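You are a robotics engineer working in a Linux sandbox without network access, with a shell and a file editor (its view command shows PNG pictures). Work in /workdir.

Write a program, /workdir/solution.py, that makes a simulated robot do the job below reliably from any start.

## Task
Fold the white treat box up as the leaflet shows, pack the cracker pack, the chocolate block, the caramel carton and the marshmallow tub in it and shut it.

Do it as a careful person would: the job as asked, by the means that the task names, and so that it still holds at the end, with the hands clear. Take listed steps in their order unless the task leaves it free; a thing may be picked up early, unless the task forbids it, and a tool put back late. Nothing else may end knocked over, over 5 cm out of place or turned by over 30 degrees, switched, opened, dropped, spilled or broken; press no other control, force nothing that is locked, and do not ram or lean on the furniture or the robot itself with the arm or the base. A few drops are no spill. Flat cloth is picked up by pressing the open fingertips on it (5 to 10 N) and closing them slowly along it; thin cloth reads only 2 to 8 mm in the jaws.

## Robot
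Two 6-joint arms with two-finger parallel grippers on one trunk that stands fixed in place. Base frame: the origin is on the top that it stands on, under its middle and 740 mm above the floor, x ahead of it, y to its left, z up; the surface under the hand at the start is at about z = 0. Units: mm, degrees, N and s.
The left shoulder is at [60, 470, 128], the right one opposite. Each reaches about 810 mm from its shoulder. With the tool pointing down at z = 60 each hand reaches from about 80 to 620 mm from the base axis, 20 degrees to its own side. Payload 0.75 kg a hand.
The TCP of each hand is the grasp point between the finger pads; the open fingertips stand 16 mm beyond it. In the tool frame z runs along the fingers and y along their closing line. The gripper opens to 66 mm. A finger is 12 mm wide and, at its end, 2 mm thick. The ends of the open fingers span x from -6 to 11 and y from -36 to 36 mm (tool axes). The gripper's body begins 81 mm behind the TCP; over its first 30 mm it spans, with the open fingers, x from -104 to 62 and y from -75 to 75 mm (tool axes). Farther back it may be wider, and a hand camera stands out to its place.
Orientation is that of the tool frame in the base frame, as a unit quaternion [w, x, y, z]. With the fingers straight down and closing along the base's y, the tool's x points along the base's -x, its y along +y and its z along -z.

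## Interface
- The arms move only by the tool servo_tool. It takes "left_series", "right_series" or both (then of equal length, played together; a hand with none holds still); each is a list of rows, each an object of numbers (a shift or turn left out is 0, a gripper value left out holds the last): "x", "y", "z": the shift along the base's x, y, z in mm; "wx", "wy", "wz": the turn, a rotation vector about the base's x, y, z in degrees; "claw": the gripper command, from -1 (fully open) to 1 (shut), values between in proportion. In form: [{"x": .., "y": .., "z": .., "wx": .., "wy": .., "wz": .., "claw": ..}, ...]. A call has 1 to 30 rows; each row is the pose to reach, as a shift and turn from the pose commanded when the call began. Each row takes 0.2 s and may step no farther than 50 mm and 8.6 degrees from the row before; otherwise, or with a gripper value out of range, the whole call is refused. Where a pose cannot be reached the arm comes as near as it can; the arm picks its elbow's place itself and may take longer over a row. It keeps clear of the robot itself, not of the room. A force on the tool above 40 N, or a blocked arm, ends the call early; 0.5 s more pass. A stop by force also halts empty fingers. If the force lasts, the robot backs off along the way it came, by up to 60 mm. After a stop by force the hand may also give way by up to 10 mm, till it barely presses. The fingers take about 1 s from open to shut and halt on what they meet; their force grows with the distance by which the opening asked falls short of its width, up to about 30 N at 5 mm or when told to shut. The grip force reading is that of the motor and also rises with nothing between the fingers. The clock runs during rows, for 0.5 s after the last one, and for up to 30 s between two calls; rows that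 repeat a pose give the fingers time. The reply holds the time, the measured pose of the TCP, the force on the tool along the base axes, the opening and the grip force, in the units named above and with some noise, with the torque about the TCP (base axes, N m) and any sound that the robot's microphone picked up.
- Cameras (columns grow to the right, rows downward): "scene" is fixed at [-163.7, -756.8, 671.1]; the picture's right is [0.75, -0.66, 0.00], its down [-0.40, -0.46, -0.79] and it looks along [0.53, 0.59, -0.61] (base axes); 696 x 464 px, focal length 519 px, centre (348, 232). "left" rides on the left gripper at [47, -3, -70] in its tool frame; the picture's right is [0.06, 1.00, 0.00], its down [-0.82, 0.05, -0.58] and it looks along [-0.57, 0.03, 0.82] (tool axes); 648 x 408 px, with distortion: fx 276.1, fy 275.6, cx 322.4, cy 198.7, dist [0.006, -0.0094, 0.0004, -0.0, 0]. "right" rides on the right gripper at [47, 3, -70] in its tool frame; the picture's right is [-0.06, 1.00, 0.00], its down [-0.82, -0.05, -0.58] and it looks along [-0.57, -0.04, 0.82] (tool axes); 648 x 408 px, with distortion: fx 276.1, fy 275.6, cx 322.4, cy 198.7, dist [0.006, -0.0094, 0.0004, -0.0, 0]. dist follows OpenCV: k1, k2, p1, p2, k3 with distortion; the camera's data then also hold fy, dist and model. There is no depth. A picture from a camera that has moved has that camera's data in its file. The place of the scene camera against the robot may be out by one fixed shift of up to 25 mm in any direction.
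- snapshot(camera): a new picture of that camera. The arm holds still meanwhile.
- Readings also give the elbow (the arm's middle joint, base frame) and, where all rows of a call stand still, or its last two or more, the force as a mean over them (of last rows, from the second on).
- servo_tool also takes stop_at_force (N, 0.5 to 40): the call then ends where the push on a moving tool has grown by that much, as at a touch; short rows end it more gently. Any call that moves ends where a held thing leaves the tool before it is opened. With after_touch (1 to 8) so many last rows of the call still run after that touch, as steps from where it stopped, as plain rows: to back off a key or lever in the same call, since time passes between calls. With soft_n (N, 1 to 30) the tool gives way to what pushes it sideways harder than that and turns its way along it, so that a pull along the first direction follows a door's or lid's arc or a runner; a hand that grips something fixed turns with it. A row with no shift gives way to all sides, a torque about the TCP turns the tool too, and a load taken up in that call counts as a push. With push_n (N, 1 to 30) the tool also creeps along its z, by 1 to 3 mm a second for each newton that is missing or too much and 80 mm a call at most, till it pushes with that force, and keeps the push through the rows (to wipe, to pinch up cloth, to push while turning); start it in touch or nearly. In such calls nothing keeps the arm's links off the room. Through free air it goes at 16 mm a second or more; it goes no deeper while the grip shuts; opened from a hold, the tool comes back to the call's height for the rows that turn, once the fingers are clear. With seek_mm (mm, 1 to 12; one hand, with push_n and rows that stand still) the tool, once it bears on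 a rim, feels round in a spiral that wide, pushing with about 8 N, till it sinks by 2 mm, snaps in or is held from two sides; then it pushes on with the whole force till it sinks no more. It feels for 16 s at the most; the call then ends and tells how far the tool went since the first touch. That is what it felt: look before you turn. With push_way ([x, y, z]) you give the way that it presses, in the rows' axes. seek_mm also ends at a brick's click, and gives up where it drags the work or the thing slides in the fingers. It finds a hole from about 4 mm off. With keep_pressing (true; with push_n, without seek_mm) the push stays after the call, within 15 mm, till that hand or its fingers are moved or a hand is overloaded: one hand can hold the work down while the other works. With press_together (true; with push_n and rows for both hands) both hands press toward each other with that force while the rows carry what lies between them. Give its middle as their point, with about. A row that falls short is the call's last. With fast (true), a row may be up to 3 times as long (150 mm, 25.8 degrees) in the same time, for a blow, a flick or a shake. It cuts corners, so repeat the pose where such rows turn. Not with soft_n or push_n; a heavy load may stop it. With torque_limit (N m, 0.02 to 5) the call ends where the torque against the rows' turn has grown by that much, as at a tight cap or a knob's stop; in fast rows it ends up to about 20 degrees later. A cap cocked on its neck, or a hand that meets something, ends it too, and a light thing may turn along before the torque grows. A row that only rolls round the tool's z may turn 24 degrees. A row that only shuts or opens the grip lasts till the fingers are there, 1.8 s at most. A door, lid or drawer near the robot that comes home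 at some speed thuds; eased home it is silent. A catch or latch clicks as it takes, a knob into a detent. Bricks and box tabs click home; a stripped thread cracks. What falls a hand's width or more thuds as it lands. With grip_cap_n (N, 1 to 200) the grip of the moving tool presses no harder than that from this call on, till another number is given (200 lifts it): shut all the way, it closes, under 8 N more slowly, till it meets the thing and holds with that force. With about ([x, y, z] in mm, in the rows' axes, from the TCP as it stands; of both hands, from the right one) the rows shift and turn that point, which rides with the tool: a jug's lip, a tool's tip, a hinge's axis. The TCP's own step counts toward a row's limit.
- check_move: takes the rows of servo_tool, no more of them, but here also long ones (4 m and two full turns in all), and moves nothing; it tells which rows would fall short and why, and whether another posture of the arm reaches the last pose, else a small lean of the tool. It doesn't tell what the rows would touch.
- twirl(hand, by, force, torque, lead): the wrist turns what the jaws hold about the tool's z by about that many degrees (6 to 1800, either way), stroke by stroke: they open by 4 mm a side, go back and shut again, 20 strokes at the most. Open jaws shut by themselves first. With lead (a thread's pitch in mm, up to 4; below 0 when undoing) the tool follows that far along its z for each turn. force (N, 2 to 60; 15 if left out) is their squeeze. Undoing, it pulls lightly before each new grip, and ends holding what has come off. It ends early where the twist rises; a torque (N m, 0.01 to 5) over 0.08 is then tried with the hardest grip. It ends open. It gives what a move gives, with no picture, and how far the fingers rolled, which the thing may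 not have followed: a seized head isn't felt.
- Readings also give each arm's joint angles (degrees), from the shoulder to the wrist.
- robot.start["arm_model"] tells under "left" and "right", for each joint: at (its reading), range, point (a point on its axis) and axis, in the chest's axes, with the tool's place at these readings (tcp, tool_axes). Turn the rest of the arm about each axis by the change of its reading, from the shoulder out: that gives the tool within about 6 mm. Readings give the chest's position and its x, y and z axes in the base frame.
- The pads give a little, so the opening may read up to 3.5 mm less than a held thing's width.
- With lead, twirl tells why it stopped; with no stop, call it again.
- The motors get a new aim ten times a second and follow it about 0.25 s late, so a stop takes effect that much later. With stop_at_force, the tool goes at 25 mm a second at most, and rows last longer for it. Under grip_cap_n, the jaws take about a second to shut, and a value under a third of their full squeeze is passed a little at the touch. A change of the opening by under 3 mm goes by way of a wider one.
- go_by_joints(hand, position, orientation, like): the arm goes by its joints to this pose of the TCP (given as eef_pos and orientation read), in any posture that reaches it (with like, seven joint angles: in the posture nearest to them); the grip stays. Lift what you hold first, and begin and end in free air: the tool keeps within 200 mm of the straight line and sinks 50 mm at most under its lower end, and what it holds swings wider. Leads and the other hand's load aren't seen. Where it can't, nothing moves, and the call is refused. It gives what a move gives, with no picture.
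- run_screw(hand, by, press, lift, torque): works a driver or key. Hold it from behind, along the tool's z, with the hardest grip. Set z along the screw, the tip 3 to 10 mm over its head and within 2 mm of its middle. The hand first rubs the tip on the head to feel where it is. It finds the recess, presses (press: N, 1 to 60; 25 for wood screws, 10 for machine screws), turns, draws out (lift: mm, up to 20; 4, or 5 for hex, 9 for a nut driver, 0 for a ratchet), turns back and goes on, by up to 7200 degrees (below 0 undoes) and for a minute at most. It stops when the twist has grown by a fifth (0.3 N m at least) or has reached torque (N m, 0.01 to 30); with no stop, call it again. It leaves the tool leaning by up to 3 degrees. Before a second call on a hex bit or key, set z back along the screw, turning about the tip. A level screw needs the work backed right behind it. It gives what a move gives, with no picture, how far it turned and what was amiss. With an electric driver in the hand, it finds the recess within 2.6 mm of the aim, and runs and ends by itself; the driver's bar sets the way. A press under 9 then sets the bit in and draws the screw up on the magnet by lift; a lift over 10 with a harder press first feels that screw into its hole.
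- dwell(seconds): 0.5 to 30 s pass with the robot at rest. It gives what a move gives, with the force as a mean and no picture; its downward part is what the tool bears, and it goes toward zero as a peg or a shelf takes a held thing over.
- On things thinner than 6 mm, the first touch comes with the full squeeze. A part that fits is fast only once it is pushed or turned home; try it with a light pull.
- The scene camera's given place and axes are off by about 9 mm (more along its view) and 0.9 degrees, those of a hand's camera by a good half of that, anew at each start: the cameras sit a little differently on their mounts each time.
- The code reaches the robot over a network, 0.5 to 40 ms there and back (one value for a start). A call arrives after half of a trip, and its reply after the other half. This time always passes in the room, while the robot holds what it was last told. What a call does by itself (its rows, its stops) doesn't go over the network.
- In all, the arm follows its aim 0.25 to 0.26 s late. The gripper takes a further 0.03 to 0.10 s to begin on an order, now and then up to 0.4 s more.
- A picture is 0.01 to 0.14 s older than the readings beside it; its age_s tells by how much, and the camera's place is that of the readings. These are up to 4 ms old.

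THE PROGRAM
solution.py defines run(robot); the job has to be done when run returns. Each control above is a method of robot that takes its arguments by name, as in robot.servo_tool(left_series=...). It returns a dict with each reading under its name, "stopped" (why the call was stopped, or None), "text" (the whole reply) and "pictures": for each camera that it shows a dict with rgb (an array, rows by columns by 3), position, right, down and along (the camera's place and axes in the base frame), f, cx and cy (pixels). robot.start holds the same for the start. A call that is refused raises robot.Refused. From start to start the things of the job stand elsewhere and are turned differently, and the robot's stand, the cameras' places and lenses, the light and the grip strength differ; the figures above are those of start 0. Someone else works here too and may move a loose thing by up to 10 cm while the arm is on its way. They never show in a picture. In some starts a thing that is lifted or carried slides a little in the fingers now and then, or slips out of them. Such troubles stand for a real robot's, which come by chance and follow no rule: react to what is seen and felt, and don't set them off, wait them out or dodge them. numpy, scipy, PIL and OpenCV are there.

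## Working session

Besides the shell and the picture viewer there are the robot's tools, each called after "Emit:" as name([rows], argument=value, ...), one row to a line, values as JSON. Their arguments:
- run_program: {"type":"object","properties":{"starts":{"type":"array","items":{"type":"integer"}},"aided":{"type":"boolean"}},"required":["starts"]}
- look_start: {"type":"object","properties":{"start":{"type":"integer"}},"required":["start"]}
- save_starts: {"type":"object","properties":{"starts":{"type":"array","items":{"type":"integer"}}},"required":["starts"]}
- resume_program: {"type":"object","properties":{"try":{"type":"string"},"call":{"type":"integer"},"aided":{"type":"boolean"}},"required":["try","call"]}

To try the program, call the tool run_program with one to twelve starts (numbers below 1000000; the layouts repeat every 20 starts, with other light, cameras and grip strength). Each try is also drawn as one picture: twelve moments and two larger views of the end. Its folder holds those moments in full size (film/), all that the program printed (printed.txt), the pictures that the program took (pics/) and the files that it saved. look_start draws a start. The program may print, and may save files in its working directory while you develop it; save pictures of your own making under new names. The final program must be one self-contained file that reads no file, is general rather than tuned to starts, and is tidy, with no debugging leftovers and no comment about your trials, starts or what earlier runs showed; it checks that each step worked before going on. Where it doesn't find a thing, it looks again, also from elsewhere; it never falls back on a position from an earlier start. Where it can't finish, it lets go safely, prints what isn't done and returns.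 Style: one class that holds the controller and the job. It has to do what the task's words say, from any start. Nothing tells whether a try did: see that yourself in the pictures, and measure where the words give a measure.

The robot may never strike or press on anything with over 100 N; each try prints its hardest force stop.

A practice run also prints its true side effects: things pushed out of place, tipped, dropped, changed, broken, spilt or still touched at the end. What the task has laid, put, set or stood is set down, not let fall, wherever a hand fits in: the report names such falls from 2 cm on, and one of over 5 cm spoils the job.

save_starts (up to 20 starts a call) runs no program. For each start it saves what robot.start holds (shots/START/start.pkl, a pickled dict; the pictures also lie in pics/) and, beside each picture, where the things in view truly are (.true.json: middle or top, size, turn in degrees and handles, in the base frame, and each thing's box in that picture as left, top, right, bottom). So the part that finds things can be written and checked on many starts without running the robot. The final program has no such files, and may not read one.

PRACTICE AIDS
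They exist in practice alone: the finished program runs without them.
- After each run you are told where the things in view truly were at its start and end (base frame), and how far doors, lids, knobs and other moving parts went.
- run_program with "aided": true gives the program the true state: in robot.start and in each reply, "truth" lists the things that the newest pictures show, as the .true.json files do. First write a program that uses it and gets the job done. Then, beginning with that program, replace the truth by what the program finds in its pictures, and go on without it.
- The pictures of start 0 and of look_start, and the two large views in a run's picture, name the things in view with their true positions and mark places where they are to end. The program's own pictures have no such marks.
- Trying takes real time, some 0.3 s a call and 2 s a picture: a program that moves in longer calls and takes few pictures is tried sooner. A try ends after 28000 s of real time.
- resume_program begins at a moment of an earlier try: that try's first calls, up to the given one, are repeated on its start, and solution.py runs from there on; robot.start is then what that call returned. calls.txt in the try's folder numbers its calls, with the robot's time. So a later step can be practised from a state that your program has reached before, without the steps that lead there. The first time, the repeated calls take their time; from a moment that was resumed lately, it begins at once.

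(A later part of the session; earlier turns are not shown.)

```bash
cd /workdir/src; cat d_treats.py e_track.py
```

```text
    # ------------------------------------------------------------------ finding the treats

    def plan(self, view, centre, radius, z, cell):
        """A square of the plane at height z as a view shows it: points, colours, free part."""
        span = np.arange(-radius, radius, cell)
        grid = np.stack(np.meshgrid(centre[0] + span, centre[1] + span, z), -1)[:, :, 0]
        pixels = self.project(view, grid)
        return (grid, self.pick(view.colour, pixels) / self.white[view.hand],
                self.pick(view.free, pixels))

    @staticmethod
    def edge_field(image, faint):
        """Directions of an image's edges as doubled angles; all but faint edges count alike."""
        down, across = np.gradient(np.atleast_3d(image), axis=(0, 1))
        field = np.dstack([(across ** 2 - down ** 2).sum(2), 2 * (across * down).sum(2)])
        return np.float32(field / ((across ** 2 + down ** 2).sum(2, keepdims=True) + faint ** 2))

    def patterns(self, name, yaw, cell):
        """The print on a treat's top and the edge field of its outline, turned by yaw."""
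        treat, (ink, top) = TREATS[name], np.zeros((2, 401, 401), np.float32)
        for half, y, height in treat.lines:
            corners = np.rint(200 + 4 * np.array([(-half, y - height / 2), (half, y + height / 2)]))
            cv2.rectangle(ink, *corners.astype(int), 1, -1)
        corner = 2 * np.array(treat.size[:2])
        if name == TUB:
            cv2.circle(top, (200, 200), corner[0], 1, -1)
        else:
            cv2.rectangle(top, 200 - corner, 200 + corner, 1, -1)
            cv2.rectangle(ink, 212 - corner, 188 + corner, 1, 5)

        def turned(image, margin):
            half = int(((corner[0] if name == TUB else norm(corner)) / 4 + margin) / cell)
            turn = cv2.getRotationMatrix2D((200, 200), -yaw, 1 / (4 * cell))
            turn[:, 2] += half - 200
            return cv2.warpAffine(cv2.GaussianBlur(image, (0, 0), 6), turn, (2 * half + 1,) * 2)

        return turned(ink, -3), self.edge_field(turned(top, 5), .3 * cell)

    def match_treat(self, view, name, centre, radius, cell=2.):
        """Best match of a treat's print and colour near a place: its score and pose."""
        treat = TREATS[name]
        grid, colour, free = self.plan(view, centre, radius + 50, treat.size[2], cell)

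        def blur(image, width):
            return cv2.GaussianBlur(image, (0, 0), width / cell)

        red = colour[..., 0] + .1
        paper = cv2.morphologyEx(red, cv2.MORPH_OPEN if treat.ink > 0 else cv2.MORPH_CLOSE,
                                 cv2.getStructuringElement(cv2.MORPH_ELLIPSE, (int(11 / cell) | 1,) * 2))
        in_shadow = min(.8, view.place[2] / 300)
        ink = blur(abs(np.log(red / paper)) * free * ((paper > in_shadow) | (treat.ink > 0)), 1.2)
        off = np.log((blur(colour, 7) + .25) / (vec(*treat.colour) + .25))
        likeness = blur(free / (1 + off.var(2) / .004 + off.mean(2) ** 2 / .09), 7)
        window = self.patterns(name, 0, cell)[0].shape
        spread = np.sqrt(abs(cv2.blur(ink ** 2, window) - cv2.blur(ink, window) ** 2) + .025 ** 2)
        edges = self.edge_field(np.log(colour + .15), .03 * cell) * free[..., None]
        best = 0, centre
        for yaw in np.arange(0, 360, 4 * cell):
            label, outline = self.patterns(name, yaw, cell)
            printed = cv2.matchTemplate(ink, label, cv2.TM_CCOEFF) / (label.size * label.std())
            shaped = cv2.matchTemplate(edges, outline, cv2.TM_CCORR) / norm(outline).sum()
            both = (np.pad(printed, len(label) // 2) / spread).clip(0) * np.pad(shaped, len(outline) // 2)
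            score = np.sqrt(both.clip(0)) * (.55 + .45 * likeness)
            if score.max() > best[0]:
                best = score.max(), vec(*grid.reshape(-1, 3)[score.argmax(), :2], yaw)
        return best

    def spot_treat(self, name, views):
        """Poses at which a treat seems to lie in these views, the likeliest first."""
        matches = sorted((self.match_treat(view, name, view.place, 330) for view in views),
                         key=lambda match: -match[0])
        poses = []
        for score, pose in matches:
            if score > .35 and all(norm((pose - other)[:2]) > 40 for other in poses):
                poses.append(pose)
        return poses[:3]

    def bare_spots(self, views):
        """Places on the table as (x, y, distance to the nearest thing that is no treat)."""
        total = count = 1e-5
        for view in views:
            grid, colour, free = self.plan(view, (300, 150), 400, 0, 4)
            weight = (free * (view.place[2] / norm(grid - view.place)) ** 8)[..., None]
            total, count = total + weight * colour, count + weight
        table = cv2.GaussianBlur(100 * np.log(total / count + .1) + 231, (0, 0), 2).astype(np.uint8)
        odd = cv2.absdiff(table, cv2.medianBlur(table, 41)).max(2)
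        edges = cv2.morphologyEx(table, cv2.MORPH_GRADIENT, np.ones((5, 5))).max(2)
        brink = (edges > 25) & (grid[..., 0] > 400)
        bare = (odd < 24) & ~brink & (table.max(2) > 120)
        for pose in self.treats.values():
            bare |= norm(grid[..., :2] - pose[:2]) < 62
        gap = 4 * cv2.distanceTransform(bare.astype(np.uint8), cv2.DIST_L2, 5)
        return np.dstack([grid[..., :2], gap])[::3, ::3].reshape(-1, 3)

    # ------------------------------------------------------------------ moving the treats

    def merit(self, hand, tip, tool):
        """How well a hand can work in a pose near the table; below zero if it cannot."""
        if not all(self.reachable(hand, tip + z * UP, tool, 8) for z in (0, 115)):
            return -1
        q = self.inverse(hand, tip + 60 * UP, tool)
        strain = 2 * max(0, 65 - q[2]) + abs(q[5]) / 50
        return 200 + min(self.room(tip, tool), 50) - strain - 300 * (1 + tool[2, 2])

    @staticmethod
    def grip_pose(name, pose, lean):
        """Fingertip point and tool axes for holding a treat by its long sides."""
        tool = rot(z=pose[2]) @ rot(y=lean) @ DOWN
        return placed(pose, (4 - 8 * sin(lean), 0, TREATS[name].size[2] / 4 + 1)), tool

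    def choose_grip(self, name, pose):
        """Hand, turn and lean with which a treat is taken best: the left hand if it can."""
        for hand in HANDS:
            merit, turn, lean = max(
                (self.merit(hand, *self.grip_pose(name, pose + turn * UP, lean)), turn, lean)
                for turn in (np.arange(0, 360, 15) - pose[2] if name == TUB else (0, 180))
                for lean in (0, -10, 10, -20, 20))
            if merit > 0:
                return hand, turn, lean
        return None

    def inspect(self, name, pose):
        """Hovers over a treat till two looks agree on its pose; None if it is not there."""
        sure = False
        for aside, height in ((0, 110), (0, 85), (45, 110), (-25, 100), (25, 85), (0, 85)):
            grip = self.choose_grip(name, pose)
            if grip is None:
                return None
            hand, turn, lean = grip
            tip, tool = self.grip_pose(name, pose + turn * UP, lean)
            tip = tip + height * UP
            if self.reachable(hand, tip + aside * tool[:, 0], tool, 5):
                tip = tip + aside * tool[:, 0]
            self.stand_by(OTHER[hand])
            self.travel(hand, tip, tool, over=85)
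            view = self.look(hand)
            score, seen = self.match_treat(view, name, pose, 130)
            agrees = score > .3 and norm((seen - pose)[:2]) < 8
            if agrees and (sure or score > .42) and height < 110:
                return self.match_treat(view, name, seen, 6, 1.)[1]
            if score > .38:
                pose, sure = seen, True
        return None

    def guesses(self, name):
        """Where a treat was seen last, then where new surveys of the table suggest."""
        if name in self.treats:
            yield self.treats[name]
        for hand in HANDS:
            yield from self.spot_treat(name, self.survey(hand))

    def find_treat(self, name):
        for guess in self.guesses(name):
            pose = self.inspect(name, guess)
            if pose is not None and self.choose_grip(name, pose):
                self.treats[name] = pose
                return pose
        raise InterruptedError(f"the {name} is not to be seen")

    def glance(self, hand, tip, tool):
        """Looks down on a place; False if a treat has been moved there since it was last seen."""
        self.travel(hand, tip + 90 * UP, tool, over=85)
        view = self.look(hand)
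        for name, pose in self.treats.items():
            score, seen = self.match_treat(view, name, tip, 110)
            if score > .42 and norm((seen - tip)[:2]) < 80 and norm((seen - pose)[:2]) > 15:
                self.treats[name] = seen
                if norm((self.find_treat(name) - pose)[:2]) > 15:
                    return False
        return True

    def take(self, hand, name, tip, tool, height):
        """Goes down to a treat, with a last look from just above it, and lifts it."""
        self.stand_by(OTHER[hand])
        self.travel(hand, tip + 60 * UP, tool, over=85)
        self.approach(hand, (tip + 38 * UP, tool))
        score, seen = self.match_treat(self.look(hand), name, tip, 30)
        if score < .3 or norm((seen - self.treats[name])[:2]) > 8:
            raise InterruptedError(f"the {name} is no longer under the hand")
        self.move(hand, (tip, tool), step=5, settle=4)
        if norm(self.pose(hand)[0] - tip) > 8:
            raise InterruptedError(f"the fingers do not get down round the {name}")
        self.move(hand, (tip, tool, 0), settle=3, grip_cap_n=20)
        self.held = hand, name
        if self.holding():
            self.move(hand, (tip + height * UP, tool), step=20)
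        if not self.holding():
            raise InterruptedError(f"the {name} is not in the hand")

    def carry(self, name, grip, target, height):
        """Moves a treat to a pose. If it bears on something there, it goes back where it was."""
        hand, turn, lean = grip
        ends = [self.grip_pose(name, pose, lean) for pose in (target, self.treats[name] + turn * UP)]
        if self.glance(hand, *ends[0]):
            self.take(hand, name, *ends[1], height)
            for tip, tool in ends:
                self.travel(hand, tip + height * UP, tool, 0, over=tip[2] + height)
                self.approach(hand, (tip + (height - 12) * UP, tool))
                self.move(hand, (tip + 8 * UP, tool), step=9, settle=3)
                if self.pose(hand)[0][2] < tip[2] + 16:
                    break
            self.let_go()

    def holding(self):
        return bool(self.held) and abs(self.opening(self.held[0]) + 3 - TREATS[self.held[1]].size[1]) < 9

    def let_go(self):
        """Sets down what is held, eases the fingers open and lifts both hands clear."""
        if self.held:
            hand, name = self.held
            tip, tool = self.goal[hand][:2]
            self.treats[name] = vec(tip[0], tip[1], atan2(-tool[0, 1], tool[1, 1]))
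            low = vec(tip[0], tip[1], self.grip_pose(name, tip, 0)[0][2] - 1)
            with suppress(InterruptedError):
                if self.holding():
                    self.move(hand, (low, tool, 0), step=5, settle=3)
            self.held = None
        for hand in HANDS:
            tip, tool = self.goal[hand][:2]
            if tip[2] < 100:
                self.move(hand, (tip, tool, min(self.opening(hand) + 11, OPEN), NO_FORCE), jaw=OPEN,
                          settle=4, slippery=True, grip_cap_n=200)
                self.move(hand, (vec(tip[0], tip[1], 100), tool), step=15, slippery=True)

    @staticmethod
    def off_work_space(points):
        """How far points lie from the ground over which the box's middle moves."""
        return norm(points[..., :2] - np.clip(points[..., :2], (200, -500), (350, 75)))

    def spare_pose(self, name, grip):
        """The nearest bare spot outside the work space or, for the right hand, in easy reach of
        the left one."""
        hand, turn, lean = grip
        pose, spots = self.treats[name], self.spots
        gap = np.min([spots[:, 2]] + [norm((spots - other)[:, :2]) - 42
                                      for key, other in self.treats.items() if key != name], 0)
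        reach = norm((spots - SHOULDER[LEFT])[:, :2])
        fit = (gap > 35) & (reach > 170) & (reach < 560) & (spots[:, 0] > 10)
        if hand == LEFT:
            fit &= (self.off_work_space(spots) > 158) & (abs(spots[:, 1] - 270) < 110)
        gap = np.minimum(gap, self.off_stands(spots[:, 0], spots[:, 1], 100) - 65)
        cost = norm((spots - pose)[:, :2]) + 30 * np.maximum(0, 55 - gap)
        for x, y, _ in spots[fit][cost[fit].argsort()]:
            merit, change = max(
                (self.merit(hand, *self.grip_pose(name, (x, y, pose[2] + turn + change), lean))
                 - abs(change) / 15, change) for change in range(-180, 180, 30))
            if merit > 170:
                return vec(x, y, pose[2] + turn + change)
        raise InterruptedError(f"there is no room to set the {name} aside")

    def find_treats(self):
        """Finds the treats, the bare spots round them and the lane between the leaflet stands."""
        views = self.survey(LEFT)
        for name in TREATS:
            for pose in self.spot_treat(name, views)[:1]:
                self.treats[name] = pose
        for name in TREATS:
            self.find_treat(name)
        self.spots = self.bare_spots(views)
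        x, y, gap = self.spots.T
        taken, middle = y[(abs(x - 575) <= 6) & (gap < 8)], np.mean(self.lane)
        self.lane = taken[taken < middle].max(initial=-200), taken[taken > middle].min(initial=500)
        return True

    def set_aside(self, name):
        pose = self.find_treat(name)
        grip = self.choose_grip(name, pose)
        if self.off_work_space(pose) > 150 and pose[1] > 0:
            return True
        self.carry(name, grip, self.spare_pose(name, grip), 46)
        return False

    def clear_work_space(self):
        return all(self.set_aside(name) for name in TREATS)

    def pack(self, name):
        pose = self.find_treat(name)
        places = [placed(self.box, (*TREATS[name].place, self.box[2] + turn)) for turn in (0, 180)]
        miss = wrap(pose - places[0], vec(9999, 9999, 180)) * (1, 1, .5 * (name != TUB))
        if norm(miss) < 8 + .7 * self.attempt:
            return True
        grip = hand, _, lean = self.choose_grip(name, pose)
        place = max(places, key=lambda place: self.merit(LEFT, *self.grip_pose(name, place, lean)))
        self.carry(name, grip, place if hand == LEFT else self.spare_pose(name, grip), 66)
        return False

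    def pack_treats(self):
        self.locate(LEFT, 0, 85, ACROSS[LEFT], height=100)
        return all(self.pack(name) for name in TREATS)

    # ------------------------------------------------------------------ following the box

    def locate(self, hand, *arguments, **options):
        self.stand_by(OTHER[hand])
        self.watch(hand, *arguments, **options)

    def watch(self, hand, x, y, tool, *panels, height=75):
        """Looks down on a point of the box from three sides, and finds its pose and the angles of
        these panels. If the box is not where it was, looks again from higher up."""
        for doubt in 0, 1, 2, 1:
            views, expected = [], self.box
            for offset in (60, 55, -65), (60, -55, -65), (0, 0, 0):
                place = vec(x, y, height + 25 * doubt) + tool @ offset
                self.travel(hand, *self.at(*place, tool)[:2], over=height)
                views.append(self.look(hand))
            if self.fit_box(views, panels, doubt) and norm(self.box - expected) < 45:
                return
        raise InterruptedError("the box is not to be made out")

    def vote(self, views, box, angles, loose, reach):
        """The pose within reach of a guess that suits most edges, but for those of loose panels."""
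        sights = [self.card_edges(view, box, angles, loose) for view in views]
        seen = self.profiles(sights, (box, angles), np.arange(-50, 51) * reach / 20)
        votes = cv2.dilate(seen.strength.clip(0, .25), np.ones((1, 3)))
        steps = np.diag((1, 1, .4)) * reach / 10
        slopes = np.array([self.edge_shifts(sights, (box + step, angles), seen) for step in steps])
        tries = np.array(list(product(range(-10, 11), repeat=3)))
        voters = np.flatnonzero(votes.max(1) > .1)
        cells = np.rint(tries @ slopes[:, voters] * 20 / reach + 50).clip(0, 100).astype(int)
        score = votes[voters, cells].sum(1) * (1 - .005 * norm(tries))
        return box + tries[score.argmax()] @ steps

    def agreement(self, views, box, angles, but=()):
        """Edges that the pictures show where this state of the card has them, less those missing."""
        seen = self.profiles([self.card_edges(view, box, angles, but) for view in views], (box, angles),
                             np.linspace(-2.5, 2.5, 5))
        return (5 * seen.strength.max(1).clip(0, .2) - .5) @ seen.shown

    def refine(self, views, box, angles, free=(), but=()):
        """Pose and angles of the free panels after a close fit, and the share of edges met."""
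        def state(x):
            return box + x[:3], {**angles, **{name: angles[name] + a for name, a in zip(free, x[3:])}}

        fit = self.fit_edges([self.card_edges(view, box, angles, but) for view in views], state,
                             vec(10, 10, 4, *[3] * len(free)), (6, 3, 2))
        return (*state(fit.x), fit.share) if fit else (box, angles, 0)

    def fit_folds(self, views, box, panels):
        """Tries all angles of these panels on a pose; gives the best state, closely fitted."""
        folds = [dict(zip(panels, values))
                 for values in product(*(FOLDS[name.split()[-1]] for name in panels))]
        for fold in folds if "wall top" in panels else ():
            fold["inner wall"] = fold["wall top"]
        folds = [fold for fold in folds if fold.get("lid", 0) < 50 or fold["back wall"] > 80]
        angles = max(({**self.angles, **fold} for fold in folds),
                     key=lambda state: self.agreement(views, box, state))
        free = [name for name in PANELS if (angles[name] or name in folds[0] or name.endswith(" ear"))
                and not (name.endswith("wall") and angles[name] > 80)]
        if len(panels) > 1:
            box = self.vote(views, box, angles, (), 16)
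        return self.refine(views, box, angles, free)

    def fit_box(self, views, panels, doubt):
        """Takes the box's pose and these panels' angles from the views, if the model fits them."""
        if panels and PANELS[panels[0]][0] == "lid" and self.angles["back wall"]:
            self.fit_box(views, ("back wall",), doubt)
        loose = set(panels)
        for name, (parent, *_) in PANELS.items():
            loose |= {name} if parent in loose else set()
        poses = [self.box + 50 * vec(*shift, 0) for shift in product(range(-doubt, doubt + 1), repeat=2)]
        for reach in 32, 12:
            poses = [self.vote(views, pose, self.angles, loose, reach) for pose in poses]
        box = max(poses, key=lambda pose: self.agreement(views, pose, self.angles, loose))
        poses = [self.refine(views, box, self.angles, but=loose)[0]] + [self.box] * (len(panels) > 1)
        box, angles, share = max((self.fit_folds(views, pose, panels) for pose in poses),
                                 key=lambda fit: self.agreement(views, *fit[:2]))
        if share < .45:
            return False
        self.box = box
        measured = panels + ("inner wall",) * ("wall top" in panels)
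        self.angles.update({name: angles[name] for name in measured})
        return True
```

```bash
cd /workdir/src; cat f_fold.py z_run.py
```

```text
    # ------------------------------------------------------------------ folding

    def hold(self, hand, x, y, tool, force, z=CARD, opening=OPEN):
        """Holds the card down with both fingertips."""
        z += 6 * abs(tool[2, 0])
        self.travel(hand, *self.at(x, y, z + 25, tool, opening)[:3])
        self.approach(hand, self.at(x, y, z + 12))
        self.move(hand, self.at(x, y, z), self.at(x, y, z, force=-force * UP), step=6)

    def slide(self, place, slack):
        """Slides the card toward a place if it lies farther off than slack; True if it had to."""
        start, change = self.box, wrap(place - self.box, vec(9999, 9999, 360))
        if norm(change * (1, 1, 3)) < slack:
            return False
        spots = {RIGHT: -165, LEFT: 15} if self.angles["far side"] > 5 else {RIGHT: -35, LEFT: 170}
        if self.angles["back wall"] > 5:
            spots = dict(reversed(spots.items()))
        tools, ways = {LEFT: rot(x=-18) @ ACROSS[LEFT], RIGHT: rot(x=15) @ ACROSS[RIGHT]}, {}
        if start[1] < -220 or not self.reachable(LEFT, *self.at(0, spots[LEFT], 140, tools[LEFT])[:2]):
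            spots, change = {RIGHT: 150}, change * (1, .75, .3)
        for hand, y in spots.items():
            self.hold(hand, 0, y, tools[hand], 7)
            tip = self.goal[hand][0]
            way = placed(start + change, (0, y, tip[2])) - tip
            ways[hand] = [(tip, None, None, 4.5 * way / max(norm(way), 12) - 7 * UP),
                          (tip + way, rot(z=start[2] + change[2]) @ tools[hand])]
        try:
            self.move_both(ways, step=4, turn=2, settle=2)
        finally:
            gone, whole = np.sum([(norm(self.pose(hand)[0] - a[0]), norm(b[0] - a[0]))
                                  for hand, (a, b) in ways.items()], 0)
            self.box = start + change * min(1, gone / whole)
        self.let_go()
        return True

    def stroke(self, hand, tool, crease, out, length, start, end, force=PRESS):
        """Bends a narrow panel from angle start toward end. One fingertip holds the card down
        inside the crease; the other takes the panel by its edge as the hand rocks up and shuts."""
        crease, out = vec(*crease, CARD), vec(*out, 0)
        lid_slope = self.angles["back wall"] * (crease[1] < BACK[1])

        def at(tilt, span, inset, press=0., opening=OPEN, z=0., pull=0.):
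            turn, risen = rot(*(tilt * np.cross(out, UP))), rot(x=-np.interp(z, (10, 20), (0, lid_slope)))
            tip = crease - inset * out + turn @ out * span / 2 + z * UP
            return self.at(*(BACK + risen @ (tip - BACK)), risen @ turn @ tool, opening,
                           -press * UP - pull * out)

        edge, flat = self.chord(start, length, 0)[0], start < 6
        if flat:
            inset, tilt = 71 - length, -2.2
            self.approach(hand, *(at(-4, OPEN, inset - 10, z=z) for z in (65, 20, 10)))
            self.move(hand, *(at(tilt - 2, OPEN, inset + deeper, press, z=1.6)
                              for deeper, press in ((-10, 0), (-10, 3), (3, 3), (0, PRESS))), step=3.5)
            self.move(hand, at(tilt - 1.2, OPEN, inset, PRESS), at(tilt, OPEN, inset, PRESS, 58),
                      jaw=1.5, settle=0, grip_cap_n=12)
        else:
            inset, tilt = min(length + 8, OPEN - 1 - edge), -1.5
            self.approach(hand, *(at(tilt, OPEN, inset - 6, z=z) for z in (60, 20, 10)))
            self.move(hand, at(tilt, OPEN, inset, z=5), at(tilt, OPEN, inset),
                      at(tilt, OPEN, inset, PRESS), step=4)
            self.move(hand, at(tilt, inset + edge, inset, PRESS, inset + edge - 5, pull=PULL), jaw=3,
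                      settle=2, grip_cap_n=10.5 if start < 45 else 14)
        span = self.opening(hand)
        foot = span + 1 - edge if start < 45 else inset
        middle = (self.pose(hand)[0] - placed(self.box, crease)) @ rot(z=self.box[2])
        inset = span / 2 - middle @ out if flat else inset
        path, way_back = self.rocking(length, foot, tilt, start, end), [at(0, OPEN, inset, PRESS / 2)]
        effort = min(self.attempt // 2, 3) + 2 if flat else 0
        for leg in np.array_split(path, len(path) // 6 + 1):
            self.move(hand, *(at(a, span, inset, np.interp(angle, (132, 148), (PRESS, force)) + 1.2 * effort,
                                 span - np.interp(angle - a, (70, 110), (8, 3)) - effort,
                                 pull=np.interp(angle - a, (50, 80), (PULL + 2.2 * effort, 0)))
                              for angle, a, span in leg[::-1 - flat][::-1]), settle=0, slippery=True,
                      **{"grip_cap_n": 12.5 + 2 * effort} if flat else {})
            way_back += [at(a, span, inset, PRESS / 2, min(OPEN, span + 3)) for _, a, span in leg[::3]]
            if self.opening(hand) > leg[-1, 2] + 7 or flat and self.reading[hand + "_finger_force"] < 2:
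                break
        self.move(hand, *way_back[::-1], slippery=True, grip_cap_n=200)
        self.move(hand, at(0, OPEN, inset, z=3), at(0, OPEN, inset - 8, z=20), at(0, OPEN, 20, z=65),
                  step=15)

    @staticmethod
    def chord(angle, radius, foot):
        """From the inner fingertip to a point on the outside of a panel, as (outward, up)."""
        return vec(foot + radius * cos(angle) + CARD / 2 * sin(angle),
                   radius * sin(angle) - CARD / 2 * (1 + cos(angle)))

    def rocking(self, length, foot, tilt, start, end):
        """The hand's tilt and span for each angle of a panel whose edge rests on the outer pad."""
        seat, path = self.chord(start, length, foot) @ (-sin(tilt), cos(tilt)), []
        end = max(end if foot > length - 5 else min(end, 132), start + 6)
        for angle in np.arange(end, start + 2, -4)[::-1]:
            edge, flank = (self.chord(angle, r, foot) for r in (length, max(foot - 16, 29)))
            tilt = atan2(edge[1], edge[0]) - np.degrees(np.arcsin(min(seat / norm(edge), .8)))
            if path and angle > 90:
                tilt = max(tilt, path[-1][1] + 5)
            if path and tilt > MOST_TILT and angle < MOST_TILT + 42:
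                break
            tilt = min(tilt, MOST_TILT, atan2(flank[1], flank[0]) if angle > 90 else 90)
            if angle - tilt < 90:
                span = edge @ (cos(tilt), sin(tilt))
            elif tilt == MOST_TILT:
                span = (foot * sin(angle) + CARD / 2 * (1 + cos(angle))) / sin(angle - tilt)
            else:
                span = norm(flank)
            path.append((angle, tilt, min(span, OPEN + 2)))

    def fold(self, name, tool, place, enough, end, force=PRESS):
        """Overbends a side, a wing or the flap till it stays up by itself."""
        _, crease, out, outline = PANELS[name]
        risen = max(0, BACK[1] - crease[1]) * sin(self.angles["back wall"])
        self.locate(RIGHT, *crease, tool, name, height=75 + risen)
        if self.angles[name] > enough - max(0, self.attempt - 9) / 2:
            return True
        if not self.slide(place, 22):
            self.stroke(RIGHT, tool, crease, out, max(np.subtract(outline, crease) @ out),
                        self.angles[name], end, force)
        return False

    def turn_ear(self, hand, name):
        """Sweeps an ear round and pinches it against the inside of its side wall."""
        crease = vec(*PANELS[name][1], 0)
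        sx, sy, _ = np.sign(crease)

        def at(angle, gap=0, z=15, opening=None):
            turn = rot(-sy * np.interp(angle, (0, 60, 110, 170), (10, 20, 20, 10)),
                       sx * np.interp(angle, (20, 100), (26, 0)))
            gap += np.interp(angle, (0, 45, 90, 135, 175), (3.5, 7, 8, 6, 2.5))
            radius = np.interp(angle, (0, 90, 150), (44, 36, 38))
            finger = crease + (sx, sy, 1) * (rot(z=angle) @ vec(gap, radius, z))
            span = max(4, np.interp(angle, (100, 140), (104, 93)) - sx * finger[0])
            return self.at(*(finger + turn[:, 0] * sx * span / 2), turn @ ACROSS[hand], opening or span)

        self.travel(hand, *at(0, 35, 90)[:3], over=90)
        self.move(hand, at(0, 22), step=25)
        self.move(hand, *(at(angle) for angle in range(0, 171, 10)), at(172, opening=8), step=9,
                  settle=3, slippery=True)
        self.move(hand, at(150, opening=36), at(130), at(105), at(105, z=80), slippery=True)

    def fold_ear(self, name, place):
        sx, sy = np.sign(PANELS[name][1])
        hand = LEFT if sy > 0 else RIGHT
        self.locate(hand, sx * 50, sy * 120, ACROSS[hand], name)
        if self.angles[name] > 65:
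            return True
        if not self.slide(place, 20):
            self.hold(OTHER[hand], -15 * sx, -8 - 32 * sy,
                      rot(x=22 * sy) @ rot(z=25 * sx * sy) @ ACROSS[OTHER[hand]], 14)
            self.turn_ear(hand, name)
            self.let_go()
        return False

    def crease_inner_wall(self):
        self.locate(LEFT, -20, 150, DOWN, "wall top", height=85)
        angle = self.angles["inner wall"] + self.angles["wall top"]
        if angle < 13 and not self.slide(BODY_PLACE, 25):
            self.stroke(LEFT, DOWN, (0, 144.4), (0, 1), 52.9, angle, 58)
        return angle >= 13

    def under_front(self, finger, tilt=-38, opening=OPEN, force=NO_FORCE):
        """Waypoint with the outer fingertip of the leaning hand at a point."""
        return self.at(*(finger - ray(tilt) * opening / 2), rot(x=tilt) @ DOWN, opening, force)

    def behind_front(self, wall, reach, push=0., tilt=-38, opening=OPEN):
        """Waypoint with the outer fingertip behind the front wall, reach mm beyond its top."""
        return self.under_front(FRONT + WALL * ray(wall) + reach * ray(wall + 10), tilt, opening,
                                push * ray(wall + 100))

    def raise_front(self):
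        """Runs a fingertip in under the inner wall and swings the front wall up."""
        self.approach(LEFT, *(self.under_front(vec(0, y, z)) for y, z in ((220, 10), (208, 10))))
        self.move(LEFT, *(self.under_front(vec(0, y, 6)) for y in (203, 190)),
                  *(self.behind_front(wall, 36, 3) for wall in range(4, 85, 5)), step=9, settle=0)
        self.move(LEFT, self.behind_front(55, 36), step=15, settle=0)

    def crease_wall_top(self):
        """Clamps the inner wall and the narrow wall top flat, and rocks them over as one."""
        self.move(LEFT, self.behind_front(30, 36), self.behind_front(20, -5), step=15)
        self.move(LEFT, self.behind_front(47, -7, opening=0), step=9, settle=3)
        self.move(LEFT, *(self.behind_front(47 - 26 * f, 3 * f - 7, -min(8, 25 * f), 56 * f - 38, 0)
                          for f in (.25, .5, .75, 1)), step=5, turn=4, slippery=True)
        self.move(LEFT, self.behind_front(35, -4, 0, 0, 0), self.behind_front(25, 10, 0, 0, 45),
                  slippery=True)

    def roll_front(self):
        """Stands the front wall up with one finger and rolls the inner wall over the ears with the
        other. The wall stays short of upright, where it would wedge between the sides."""
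        def astride(bend):
            wall, tilt, outer, push, press = (np.interp(bend, (50, 80, 110, 145), values) for values in (
                (86, 86, 89, 91), (-48, -31, -15, 0), (103, 103, 102, 98), (0, 0, 10, 0), (3, 12, 3, 6)))
            inner = FRONT + WALL * ray(wall) + max(28, .36 * bend - 15.6) * ray(91 + bend)
            span = (outer - inner[1]) / cos(tilt)
            return self.under_front(inner + span * ray(tilt), tilt, span,
                                    push * ray(181 + bend) - press * UP)

        self.move(LEFT, self.behind_front(20, 15), self.behind_front(12, -3),
                  *(self.behind_front(wall, -7, wall / 25, np.interp(wall, (50, 80), (-38, -48)))
                    for wall in range(18, 85, 6)), step=12, slippery=True)
        for bends in np.arange(50, 156, 6).reshape(-1, 3):
            self.move(LEFT, *map(astride, bends), settle=0, slippery=True)
            if self.pose(LEFT)[0][2] > max(40, self.goal[LEFT][0][2] + 7):
                raise InterruptedError("the inner wall does not pass over the ears")

    def pinch_front(self):
        """Pinches the foot of the inner wall home, rocking so that its tabs ride over the floor,
        and strokes it down so that they catch in their slots."""
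        rocking = (86, 8, 29, 0, (0, 0, -2)), (90, 10, 0, 0, (0, 3, 2)), (93, 9, 0, -9, (0, 6, 5))
        for y, z, opening, tilt, force in rocking * 4:
            self.move(LEFT, self.at(0, y, z, rot(x=tilt) @ DOWN, opening, force), step=4, jaw=5,
                      settle=4, slippery=True)
            if self.opening(LEFT) < 11:
                self.move(LEFT, self.at(0, 94, 4, DOWN, 0, (0, 3, -18)), self.at(0, 94, 4, DOWN, 20),
                          step=2, jaw=5, slippery=True, grip_cap_n=13)
                break

    def lock_front(self):
        self.locate(LEFT, -20, 105, DOWN, "front wall", "wall top", height=110)
        wall, bend = self.angles["front wall"], self.angles["inner wall"] + self.angles["wall top"]
        if wall > 80 and (bend > 100 or "click" in self.heard):
            upright = [name for name, angle in self.angles.items() if angle > 60]
            self.angles.update(dict.fromkeys(upright + ["wall top", "inner wall"], 89.))
            return True
        if self.slide(BODY_PLACE, 25):
            return False
        self.travel(LEFT, *self.under_front(vec(0, 225, 100))[:2])
        self.hold(RIGHT, 0, -35, rot(x=35) @ ACROSS[RIGHT], 20, opening=20)
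        if bend < 45:
            if wall < 28:
                self.raise_front()
            self.crease_wall_top()
        self.roll_front()
        self.pinch_front()
        self.let_go()
        return False

    def press_tabs(self):
        """Presses on the front wall's top till its tabs have clicked into their slots."""
        self.locate(LEFT, 0, 110, ACROSS[LEFT], height=110)
        if self.attempt:
            self.travel(LEFT, *self.at(0, 91, 70, DOWN, 36)[:3])
            self.approach(LEFT, self.at(0, 90, 25))
            self.pinch_front()
            self.let_go()
        self.hold(LEFT, 0, 88, ACROSS[LEFT], 18 + 2 * self.attempt, WALL + CARD)
        self.let_go()
        return self.heard.count("click") > 1 - self.attempt // 3

    # ------------------------------------------------------------------ the lid

    def behind_lid(self, wall, lid, radius, push=0., gap=0., tilt=35):
        """Waypoint with a fingertip on the outside of the lid, for angles of back wall and lid."""
        finger = BACK + WALL * ray(180 - wall) + rot(x=-wall - lid) @ vec(0, -radius, -3.5 - gap)
        span = np.interp(wall + lid, (20, 60, 90, 120), (4, 50, 50, 4))
        return self.at(*(finger - ray(tilt) * span / 2), rot(x=tilt) @ DOWN, span,
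                       push * ray(90 - wall - lid))

    def swing_back_wall(self, angles, push):
        self.move(RIGHT, *(self.behind_lid(a, 0, np.interp(a, (50, 85), (170, 120)), push)
                           for a in angles))

    def reach_under_lid(self):
        self.travel(RIGHT, *self.at(0, -390, 15, rot(x=35) @ DOWN, 4)[:3], over=210)
        self.move(RIGHT, self.at(0, -315, 15))

    def lift_lid(self):
        """Runs a fingertip in under the flap and lifts the lid so far that it stays off the table."""
        def under_flap(angle, reach, z):
            finger = BACK + rot(x=-angle) @ vec(0, -reach, z)
            return self.at(*(finger + ray(38) * OPEN / 2), rot(x=38) @ DOWN, OPEN)

        self.travel(RIGHT, *under_flap(0, 295, 40)[:2])
        self.approach(RIGHT, under_flap(0, 292, 9), under_flap(0, 281, 9))
        self.move(RIGHT, under_flap(0, 276, 4), under_flap(0, 262, 4),
                  *(under_flap(angle, 253, 3) for angle in range(2, 58, 5)), step=9, settle=0)
        self.move(RIGHT, *(under_flap(angle, 253, 3) for angle in range(50, 5, -6)),
                  under_flap(8, 345, 3))

    def raise_back(self):
        """Creases the back wall upright. It springs back part of the way, till the lid is shut."""
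        self.locate(LEFT, 0, 70, ACROSS[LEFT], "back wall", height=100)
        if self.angles["back wall"] > 15:
            return True
        if not self.slide(LID_PLACE, 30):
            self.hold(LEFT, 0, 35, rot(x=-15) @ ACROSS[LEFT], 12)
            if self.angles["back wall"] <= 8:
                self.lift_lid()
            self.reach_under_lid()
            self.swing_back_wall(range(10, 91, 5), 1.5)
            self.swing_back_wall(range(85, 14, -5), 0)
            self.move(RIGHT, self.at(0, -400, 60))
            self.let_go()
        return False

    def astride(self, turn, bend, push=0., press=0., gap=0., span=None, tilt=None):
        """Waypoint with one fingertip on the lid and one on its flap."""
        hinge, down, outward = BACK + WALL * UP, ray(90 - turn), ray(270 - turn - bend)
        on_lid = hinge + 150 * ray(180 - turn) - (2.5 + gap) * down
        on_flap = (hinge + LID * ray(180 - turn) + 27 * ray(180 - turn - bend) + CARD / 2 * outward
                   - gap * down)
        span = span or norm(on_flap - on_lid)
        tilt = atan2(*(on_flap - on_lid)[:0:-1]) if tilt is None else tilt
        return self.at(*(on_lid + ray(tilt) * span / 2), rot(x=tilt) @ DOWN, span,
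                       press * down - push * outward)

    def shut(self):
        """Swings the lid over, bends its flap in behind the front wall and presses it home."""
        self.locate(LEFT, 0, 110, ACROSS[LEFT], "back wall", "lid", height=120)
        if self.angles["back wall"] + self.angles["lid"] > 177:
            return True
        self.travel(LEFT, *self.at(0, 125, 50, rot(x=-45) @ ACROSS[LEFT])[:2])
        self.move(LEFT, self.at(0, 105, 42), step=10)
        self.reach_under_lid()
        self.swing_back_wall(range(10, 91, 5), 1.5)
        self.move(RIGHT, *(self.behind_lid(89, lid, np.interp(lid, (5, 45), (120, 90)), 2.5, 0,
                                           np.interp(lid, (30, 60), (35, 45))) for lid in range(5, 66, 5)))
        self.move(LEFT, self.at(0, 135, 55), self.at(0, 200, 130))
        self.angles.update({"back wall": 90., "lid": 62., "far wing": 90., "near wing": 90., "flap": 60.})
        self.watch(LEFT, -10, 135, DOWN, height=160)
        self.angles["flap"] = 88.
        self.travel(LEFT, *self.at(0, 160, 150, rot(x=-10) @ DOWN)[:2])
        self.approach(LEFT, self.astride(155, 55, gap=20, span=OPEN, tilt=-5))
        self.move(LEFT, self.astride(155, 55, press=1, span=OPEN, tilt=0), self.astride(157, 60, press=2),
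                  step=6)
        self.move(RIGHT, self.behind_lid(90, 63, 80, gap=20, tilt=45),
                  self.at(0, -125, 100, rot(x=30) @ ACROSS[RIGHT], OPEN), self.at(0, -120, 35),
                  self.at(0, -104, 35))
        for bend, push in (75, 3.7), (90, 6.3), (105, 9):
            self.move_both({LEFT: [self.astride(160, bend, push, 2)],
                            RIGHT: [self.at(0, -104, 35, force=(0, push * sin(bend - 20), 0))]},
                           step=2, turn=3, jaw=3, slippery=True)
        self.move(LEFT, *(self.astride(turn, 105, 8, 2) for turn in (163, 167, 171)), step=5, slippery=True)
        self.move_both({LEFT: [self.astride(turn, 90, press=press, span=60, tilt=tilt)
                               for turn, press, tilt in ((173.5, 4, -10), (177, 4, 5), (181, 8, 8))],
                        RIGHT: [self.at(0, -108, 35, force=NO_FORCE)]},
                       step=4, turn=4, settle=3, slippery=True)
        self.move_both({LEFT: [self.astride(180, 90, gap=100, span=60, tilt=0)],
                        RIGHT: [self.at(0, -220, 60)]})
        return False

    # ------------------------------------------------------------------ the job

    def find_blank(self):
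        for hand in HANDS:
            self.stand_by(hand)
            self.approach(hand, (self.goal[hand][0] - 15 * UP,))
        self.box = self.spot_blank(self.survey(RIGHT))
        return self.calibrate(9, 8)

    def centre_blank(self):
        self.locate(RIGHT, 0, 40, ACROSS[RIGHT])
        return not self.slide(BODY_PLACE, 20) and self.calibrate(7, 3)

    def steps(self):
        """Each step looks at how things stand: it returns True if it is done, or else works on."""
        yield "finding the flat card", 3, self.find_blank
        yield "finding the treats", 3, self.find_treats
        yield "setting the treats aside", 24, self.clear_work_space
        yield "sliding the card to the middle", 12, self.centre_blank
        for flank in FLANK:
            yield (f"raising the {flank} side", 25, self.fold, flank + " side", ACROSS[RIGHT],
                   BODY_PLACE + ASIDE[flank], 83, 156, 27)
        for flank, end in product(FLANK, ("back", "front")):
            yield (f"turning the {flank} {end} ear in", 8, self.fold_ear, f"{flank} {end} ear",
                   BODY_PLACE + ASIDE[flank])
        yield "prying up the inner wall", 10, self.crease_inner_wall
        yield "rolling the front wall over the ears", 12, self.lock_front
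        yield "pressing the tabs home", 5, self.press_tabs
        yield "making room for the lid", 8, self.clear_work_space
        yield "prying up the flap", 12, self.fold, "flap", DOWN, LID_PLACE + ASIDE["near"], 16, 62
        yield "raising the back wall", 6, self.raise_back
        for flank in FLANK:
            yield (f"folding the {flank} wing in", 25, self.fold, flank + " wing", ACROSS[RIGHT],
                   LID_PLACE + ASIDE[flank], 88, 176)
        yield "folding the flap in", 25, self.fold, "flap", DOWN, LID_PLACE + ASIDE["near"], 58, 110
        yield "raising the back wall again", 6, self.raise_back
        yield "packing the treats", 24, self.pack_treats
        yield "shutting the lid", 5, self.shut

    def run(self):
        steps = list(self.steps())
        for done, (_, attempts, step, *arguments) in enumerate(steps):
            if not self.persist(attempts, step, *arguments):
                print("Not done:", ", ".join(title for title, *_ in steps[done:]))
                break
        for hand in HANDS:
            with suppress(InterruptedError, self.robot.Refused):
                self.let_go()
                self.stand_by(hand)

    def persist(self, attempts, step, *arguments):
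        for self.attempt in range(attempts):
            try:
                if step(*arguments):
                    return True
            except (InterruptedError, ValueError, self.robot.Refused) as trouble:
                self.recover(trouble)
        return False

    def recover(self, trouble):
        print("Starting the step anew:", trouble)
        for _ in range(3):
            with suppress(InterruptedError, self.robot.Refused):
                return self.let_go()


def run(robot):
    TreatBoxJob(robot).run()
```

```bash
cd /workdir/src; diff ../src_oldorder/f_fold.py f_fold.py; diff ../src_oldorder/e_track.py e_track.py; cat dbg.py; cat mk.sh fin.sh x2.py x8.py x9.py
```

```text
4,5c4,5
<     def hold(self, hand, x, y, tool, force, z=CARD):
<         """Holds the card down with the open fingertips."""
---
>     def hold(self, hand, x, y, tool, force, z=CARD, opening=OPEN):
>         """Holds the card down with both fingertips."""
7c7
<         self.travel(hand, *self.at(x, y, z + 25, tool)[:2])
---
>         self.travel(hand, *self.at(x, y, z + 25, tool, opening)[:3])
16a17,18
>         if self.angles["back wall"] > 5:
>             spots = dict(reversed(spots.items()))
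38a41
>         lid_slope = self.angles["back wall"] * (crease[1] < BACK[1])
41,43c44,47
<             turn = rot(*(tilt * np.cross(out, UP)))
<             return self.at(*(crease - inset * out + turn @ out * span / 2 + z * UP), turn @ tool,
<                            opening, -press * UP - pull * out)
---
>             turn, risen = rot(*(tilt * np.cross(out, UP))), rot(x=-np.interp(z, (10, 20), (0, lid_slope)))
>             tip = crease - inset * out + turn @ out * span / 2 + z * UP
>             return self.at(*(BACK + risen @ (tip - BACK)), risen @ turn @ tool, opening,
>                            -press * UP - pull * out)
48c52
<             self.approach(hand, *(at(-4, OPEN, inset - 10, z=z) for z in (65, 25, 10)))
---
>             self.approach(hand, *(at(-4, OPEN, inset - 10, z=z) for z in (65, 20, 10)))
55c59
<             self.approach(hand, *(at(tilt, OPEN, inset - 6, z=z) for z in (60, 10)))
---
>             self.approach(hand, *(at(tilt, OPEN, inset - 6, z=z) for z in (60, 20, 10)))
76c80
<         self.move(hand, at(0, OPEN, inset, z=3), at(0, OPEN, inset - 8, z=15), at(0, OPEN, 20, z=65),
---
>         self.move(hand, at(0, OPEN, inset, z=3), at(0, OPEN, inset - 8, z=20), at(0, OPEN, 20, z=65),
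109c113,114
<         self.locate(RIGHT, *crease, tool, name)
---
>         risen = max(0, BACK[1] - crease[1]) * sin(self.angles["back wall"])
>         self.locate(RIGHT, *crease, tool, name, height=75 + risen)
143c148
<         if not self.slide(place, 25):
---
>         if not self.slide(place, 20):
187,188c192,193
<                 (86, 86, 89, 91), (-48, -31, -15, 0), (101, 103, 102, 98), (0, 0, 10, 0), (3, 12, 3, 6)))
<             inner = FRONT + WALL * ray(wall) + max(23, .36 * bend - 15.6) * ray(91 + bend)
---
>                 (86, 86, 89, 91), (-48, -31, -15, 0), (103, 103, 102, 98), (0, 0, 10, 0), (3, 12, 3, 6)))
>             inner = FRONT + WALL * ray(wall) + max(28, .36 * bend - 15.6) * ray(91 + bend)
223c228
<         self.hold(RIGHT, 0, -35, rot(x=35) @ ACROSS[RIGHT], 20)
---
>         self.hold(RIGHT, 0, -35, rot(x=35) @ ACROSS[RIGHT], 20, opening=20)
259c264
<         self.travel(RIGHT, *self.at(0, -370, 15, rot(x=35) @ DOWN, 4)[:3], over=210)
---
>         self.travel(RIGHT, *self.at(0, -390, 15, rot(x=35) @ DOWN, 4)[:3], over=210)
262,267c267,278
<     def raise_back(self):
<         """Lifts the lid by a wing, gets a finger under it and creases the back wall upright."""
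<         def at(angle, opening, height=24, pull=0):
<             turn = rot(x=-angle)
<             return self.at(*(BACK + turn @ vec(-86.5, -120, height)), rot(x=-.38 * angle) @ ACROSS[RIGHT],
<                            opening, turn @ vec(0, -pull, pull))
---
>     def lift_lid(self):
>         """Runs a fingertip in under the flap and lifts the lid so far that it stays off the table."""
>         def under_flap(angle, reach, z):
>             finger = BACK + rot(x=-angle) @ vec(0, -reach, z)
>             return self.at(*(finger + ray(38) * OPEN / 2), rot(x=38) @ DOWN, OPEN)
> 
>         self.travel(RIGHT, *under_flap(0, 295, 40)[:2])
>         self.approach(RIGHT, under_flap(0, 292, 9), under_flap(0, 281, 9))
>         self.move(RIGHT, under_flap(0, 276, 4), under_flap(0, 262, 4),
>                   *(under_flap(angle, 253, 3) for angle in range(2, 58, 5)), step=9, settle=0)
>         self.move(RIGHT, *(under_flap(angle, 253, 3) for angle in range(50, 5, -6)),
>                   under_flap(8, 345, 3))
268a280,281
>     def raise_back(self):
>         """Creases the back wall upright. It springs back part of the way, till the lid is shut."""
270c283
<         if self.angles["back wall"] > 17:
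---
>         if self.angles["back wall"] > 15:
272c285
<         if self.angles["back wall"] > 8 or not self.slide(LID_PLACE, 25):
---
>         if not self.slide(LID_PLACE, 30):
275,280c288
<                 self.travel(RIGHT, *at(0, 40, 60)[:3])
<                 self.approach(RIGHT, at(0, 40))
<                 self.move(RIGHT, at(0, 0), settle=3)
<                 self.move(RIGHT, *(at(angle, 0, pull=3) for angle in range(5, 56, 5)))
<                 self.move(RIGHT, *(at(angle, 0) for angle in range(50, 24, -5)))
<                 self.move(RIGHT, at(25, 40), at(25, 40, 80))
---
>                 self.lift_lid()
284c292
<             self.move(RIGHT, self.at(0, -380, 60))
---
>             self.move(RIGHT, self.at(0, -400, 60))
356,357c364,365
<         for flank in FLANK:
<             yield (f"turning the {flank} front ear in", 8, self.fold_ear, flank + " front ear",
---
>         for flank, end in product(FLANK, ("back", "front")):
>             yield (f"turning the {flank} {end} ear in", 8, self.fold_ear, f"{flank} {end} ear",
359,360c367,368
<         yield "creasing the inner wall", 10, self.crease_inner_wall
<         yield "rolling the front wall over the ears", 10, self.lock_front
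---
>         yield "prying up the inner wall", 10, self.crease_inner_wall
>         yield "rolling the front wall over the ears", 12, self.lock_front
362a371,372
>         yield "prying up the flap", 12, self.fold, "flap", DOWN, LID_PLACE + ASIDE["near"], 16, 62
>         yield "raising the back wall", 6, self.raise_back
364,367c374
<             yield (f"turning the {flank} back ear in", 8, self.fold_ear, flank + " back ear",
<                    LID_PLACE + 3 * ASIDE["far"])
<         for flank in FLANK:
<             yield (f"creasing the {flank} wing", 25, self.fold, flank + " wing", ACROSS[RIGHT],
---
>             yield (f"folding the {flank} wing in", 25, self.fold, flank + " wing", ACROSS[RIGHT],
369,370c376,377
<         yield "creasing the flap", 25, self.fold, "flap", DOWN, LID_PLACE + ASIDE["near"], 58, 110
<         yield "raising the back wall", 6, self.raise_back
---
>         yield "folding the flap in", 25, self.fold, "flap", DOWN, LID_PLACE + ASIDE["near"], 58, 110
>         yield "raising the back wall again", 6, self.raise_back
65a66,67
>         if panels and PANELS[panels[0]][0] == "lid" and self.angles["back wall"]:
>             self.fit_box(views, ("back wall",), doubt)

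# ======================================================================= dev harness
import pickle,time,traceback
np.set_printoptions(precision=1,suppress=True,linewidth=200)
TN={'far side':'left side','near side':'right side','far front ear':'left front ear','near front ear':'right front ear','front wall':'front wall','wall top':'wall top','inner wall':'inner wall','far back ear':'left back ear','near back ear':'right back ear','back wall':'back wall','lid':'lid','far wing':'left lid wing','near wing':'right lid wing','flap':'lid flap'}
SN=dict(zip(TN,'LS RS LFE RFE FW WT IW LBE RBE BW LID LW RW FL'.split()))
def truebox(truth):
    th={t['name']:t for t in truth}; b0=th.get('white treat box')
    if not b0: return None
    a=[(0,0)]; b=[b0['centre'][:2]]
    for k,v in {'left side':(91.5,0),'right side':(-91.5,0),'front wall':(0,96.5),'back wall':(0,-96.6)}.items():
        if 'white treat box '+k in th: a.append(v); b.append(th['white treat box '+k]['pivot'][:2])
    a=np.array(a,float);b=np.array(b); U=a-a.mean(0);V=b-b.mean(0); y=b0['yaw']+180
    yaw=atan2((U[:,0]*V[:,1]-U[:,1]*V[:,0]).sum()+3000*sin(y),(U*V).sum()+3000*cos(y))
    return np.r_[b.mean(0)-rot(z=yaw)[:2,:2]@a.mean(0),yaw]
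class Spy:
    def __init__(s,robot):
        s.r=robot; s.start=robot.start; s.Refused=robot.Refused; s.n=0; s.log=[]; s.job=None; s.th={}; s.box=None; s.told={}; s.out=open('out.txt','w'); s.verbose=0
        s.keep('start',robot.start)
    def say(s,*a): print(s.n,*a,file=s.out,flush=True)
    def ang(s,n): return s.th.get('white treat box '+TN[n],{'now':0})['now']
    def tell(s):
        new={SN[n]:s.ang(n) for n in TN if abs(s.ang(n)-s.told.get(SN[n],0))>2}; s.told.update(new)
        return ' '.join('%s%.0f'%kv for kv in new.items() if kv[1]>0 or kv[0][-1]!='E')
    def keep(s,tag,r):
        d={k:v for k,v in r.items() if k!='text'}; d['tag']=tag; d['n']=s.n
        d['pictures']={c:{k:v for k,v in p.items() if k!='rgb'} for c,p in r.get('pictures',{}).items()}
        for t in r.get('truth',[]): s.th[t['name']]=t
        b=truebox(r.get('truth',[]))
        if b is not None: s.box=b
        d['tbox']=s.box; d['tang']={n:s.ang(n) for n in TN}; s.log.append(d); return r
    def before(s):
        j=s.job; s.log[-1]['state']=pickle.dumps(({k:v for k,v in vars(j).items() if k not in('robot','reading','rim','card_map','sightings')and(k!='spots' or s.n<260)},s.n,s.th,s.box)); s.n+=1
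    def servo_tool(s,**k):
        s.before(); r=s.keep('move',s.r.servo_tool(**k))
        if r['stopped'] or r.get('heard'): s.say('!',(r['stopped'] or '')[:88].replace('the force on the tool passed its limit','').replace('(the readi','').split('; the comm')[0].replace('stopped in ','').replace('the held thing ',''),r.get('heard') or '',s.tell())
        return r
    def snapshot(s,**k): s.before(); return s.keep('snap',s.r.snapshot(**k))
    def dwell(s,**k): s.before(); return s.keep('dwell',s.r.dwell(**k))
class Dev(TreatBoxJob):
    def __init__(s,robot,state=None):
        spy=Spy(robot); spy.job=s
        if state:
            d,spy.n,spy.th,spy.box=pickle.loads(bytes.fromhex(state)); spy.log[0]['n']=spy.n; vars(s).update(d); s.robot=spy; s.reading=robot.start; s.rim,s.card_map=s.sample_card(); s.sightings=[]
        else: super().__init__(spy)
    def say(s,*a): s.robot.say(*a)
    def move_both(s,ways,**k):
        try: super().move_both(ways,**k)
        finally:
            if k.get('grip_cap_n')==12 and s.lift: s.robot.log[-1]['lift']=s.lift
            if s.robot.verbose:
                b=s.robot.box if s.robot.box is not None else s.box; R=rot(z=b[2]); r=s.reading
                s.say(' '.join(''.join(' %s %s off %s F%.0f w%.1f g%.0f'%(h[0].upper(),(s.pose(h)[0]-placed(s.box,NO_FORCE))@R,(s.pose(h)[0]-s.goal[h][0])@R,norm(np.array(r[h+'_force'])),r[h+'_grip_width'],r[h+'_finger_force']) for h in ways).split()),'|',s.robot.tell())
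    def calibrate_on(s,views,doubt):
        b=s.box; n=len(s.sightings); r=super().calibrate_on(views,doubt)
        s.shift=wrap(s.box-s.robot.box) if s.robot.box is not None else None
        s.say('cal',r,[sum(x.hand==h for x in s.sightings[n:]) for h in HANDS],'box',s.box,'shift',s.shift,'res %.2f'%np.median(s.adjust(s.sightings))); return r
    def fit_box(s,views,panels,doubt):
        r=s.robot
        if getattr(s,'inner',0): return super().fit_box(views,panels,doubt)
        if r.box is not None: r.snapshot(camera='scene')
        r.log[-1]['fit']=(len(views),panels,s.box.copy(),dict(s.angles))
        s.inner=1; ok=super().fit_box(views,panels,doubt); s.inner=0; P=list(panels)+['inner wall']*('wall top' in panels); Q=P+['back wall']*(len(P)==1 and PANELS[P[0]][0]=='lid')
        if r.box is not None:
            e=s.box-r.box-s.shift; e[2]=wrap(e[2]); bad=[SN[n]+'~%.0f/%.0f'%(s.angles[n],r.ang(n)) for n in Q if abs(s.angles[n]-r.ang(n))>(5 if len(P)<2 else 15) and r.ang(n)>-5]
            s.note+=' |'+r.tell()+(' ERR%s'%e.round().astype(int) if norm(e)>6 else '')+' '.join(['']+bad)
            if globals().get('CHEAT') and (norm(e)>6 or bad or not ok):
                s.box=r.box+s.shift; s.box[2]=wrap(s.box[2]); s.angles.update({n:r.ang(n) for n in Q}); ok=True
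        else: s.note+=' |'+' '.join('%.0f'%s.angles[n] for n in P)
        if getattr(s,'share',1)<.55 and len(panels)<2 or not ok: s.note+=' share%.2f'%s.share
        return ok
    def stroke(s,hand,tool,crease,out,length,start,*a):
        s.lift=start<6 and (([k for k,p in PANELS.items() if p[1]==tuple(crease) and k!='wall top']+['inner wall'])[0],hand,s.attempt); super().stroke(hand,tool,crease,out,length,start,*a)
    def slide(s,*a):
        r=super().slide(*a); s.note+=' slide'*r; return r
    def carry(s,name,grip,target,height): s.note+=' '+grip[0][0]; super().carry(name,grip,target,height)
    def glance(s,*a):
        r=super().glance(*a); s.note+=' moved'*(not r); return r
    def match_treat(s,v,n,c,r,*a):
        m=super().match_treat(v,n,c,r,*a)
        if r==30: s.note+='(%s%.0f,%.0f)'%(n[:2],100*m[0],norm((m[1]-s.treats[n])[:2]))
        return m
    def refine(s,*a,**k):
        r=super().refine(*a,**k); s.share=r[2]; return r
    def survey(s,h): s.note+=' survey'; return super().survey(h)
    def recover(s,t):
        s.note+=' !%d %s'%(s.robot.n,'force' if 'the force on' in str(t) else str(t)[:50])
        for _ in range(3):
            with suppress(InterruptedError): return s.let_go()
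    def play(s,upto=None):
        for k,(title,n,step,*a) in enumerate(s.steps()):
            if k<getattr(s,'k',0): continue
            s.k=k; s.note=''; n0=s.robot.n
            try: ok=s.persist(n,step,*a)
            finally: print(n0,'#'+''.join(w[0] for w in title.split() if w!='the')+s.note,file=s.robot.out,flush=True)
            if not ok: s.say('FAILED'); return
            if upto and upto in title: return
        for h in HANDS: s.stand_by(h)
        s.say('DONE t=%.0f'%s.reading['t'])
def run(robot):
    j=Dev(robot,globals().get('STATE'))
    try: experiment(j)
    except Exception: j.say("".join(l for l in traceback.format_exc().splitlines(True) if "^^" not in l and "nix" not in l)[-900:])
    finally: j.robot.before(); pickle.dump(j.robot.log,open('log.pkl','wb'))
#!/bin/bash
cd /workdir/src; cat [a-h]_*.py dbg.py "$@" > ../solution.py
#!/bin/bash
cd /workdir/src; cat [a-h]_*.py z_run.py > ../solution.py
def experiment(j): j.play()
def experiment(j): j.play('setting the treats')
CHEAT=1
def experiment(j): j.play('wall again')
```

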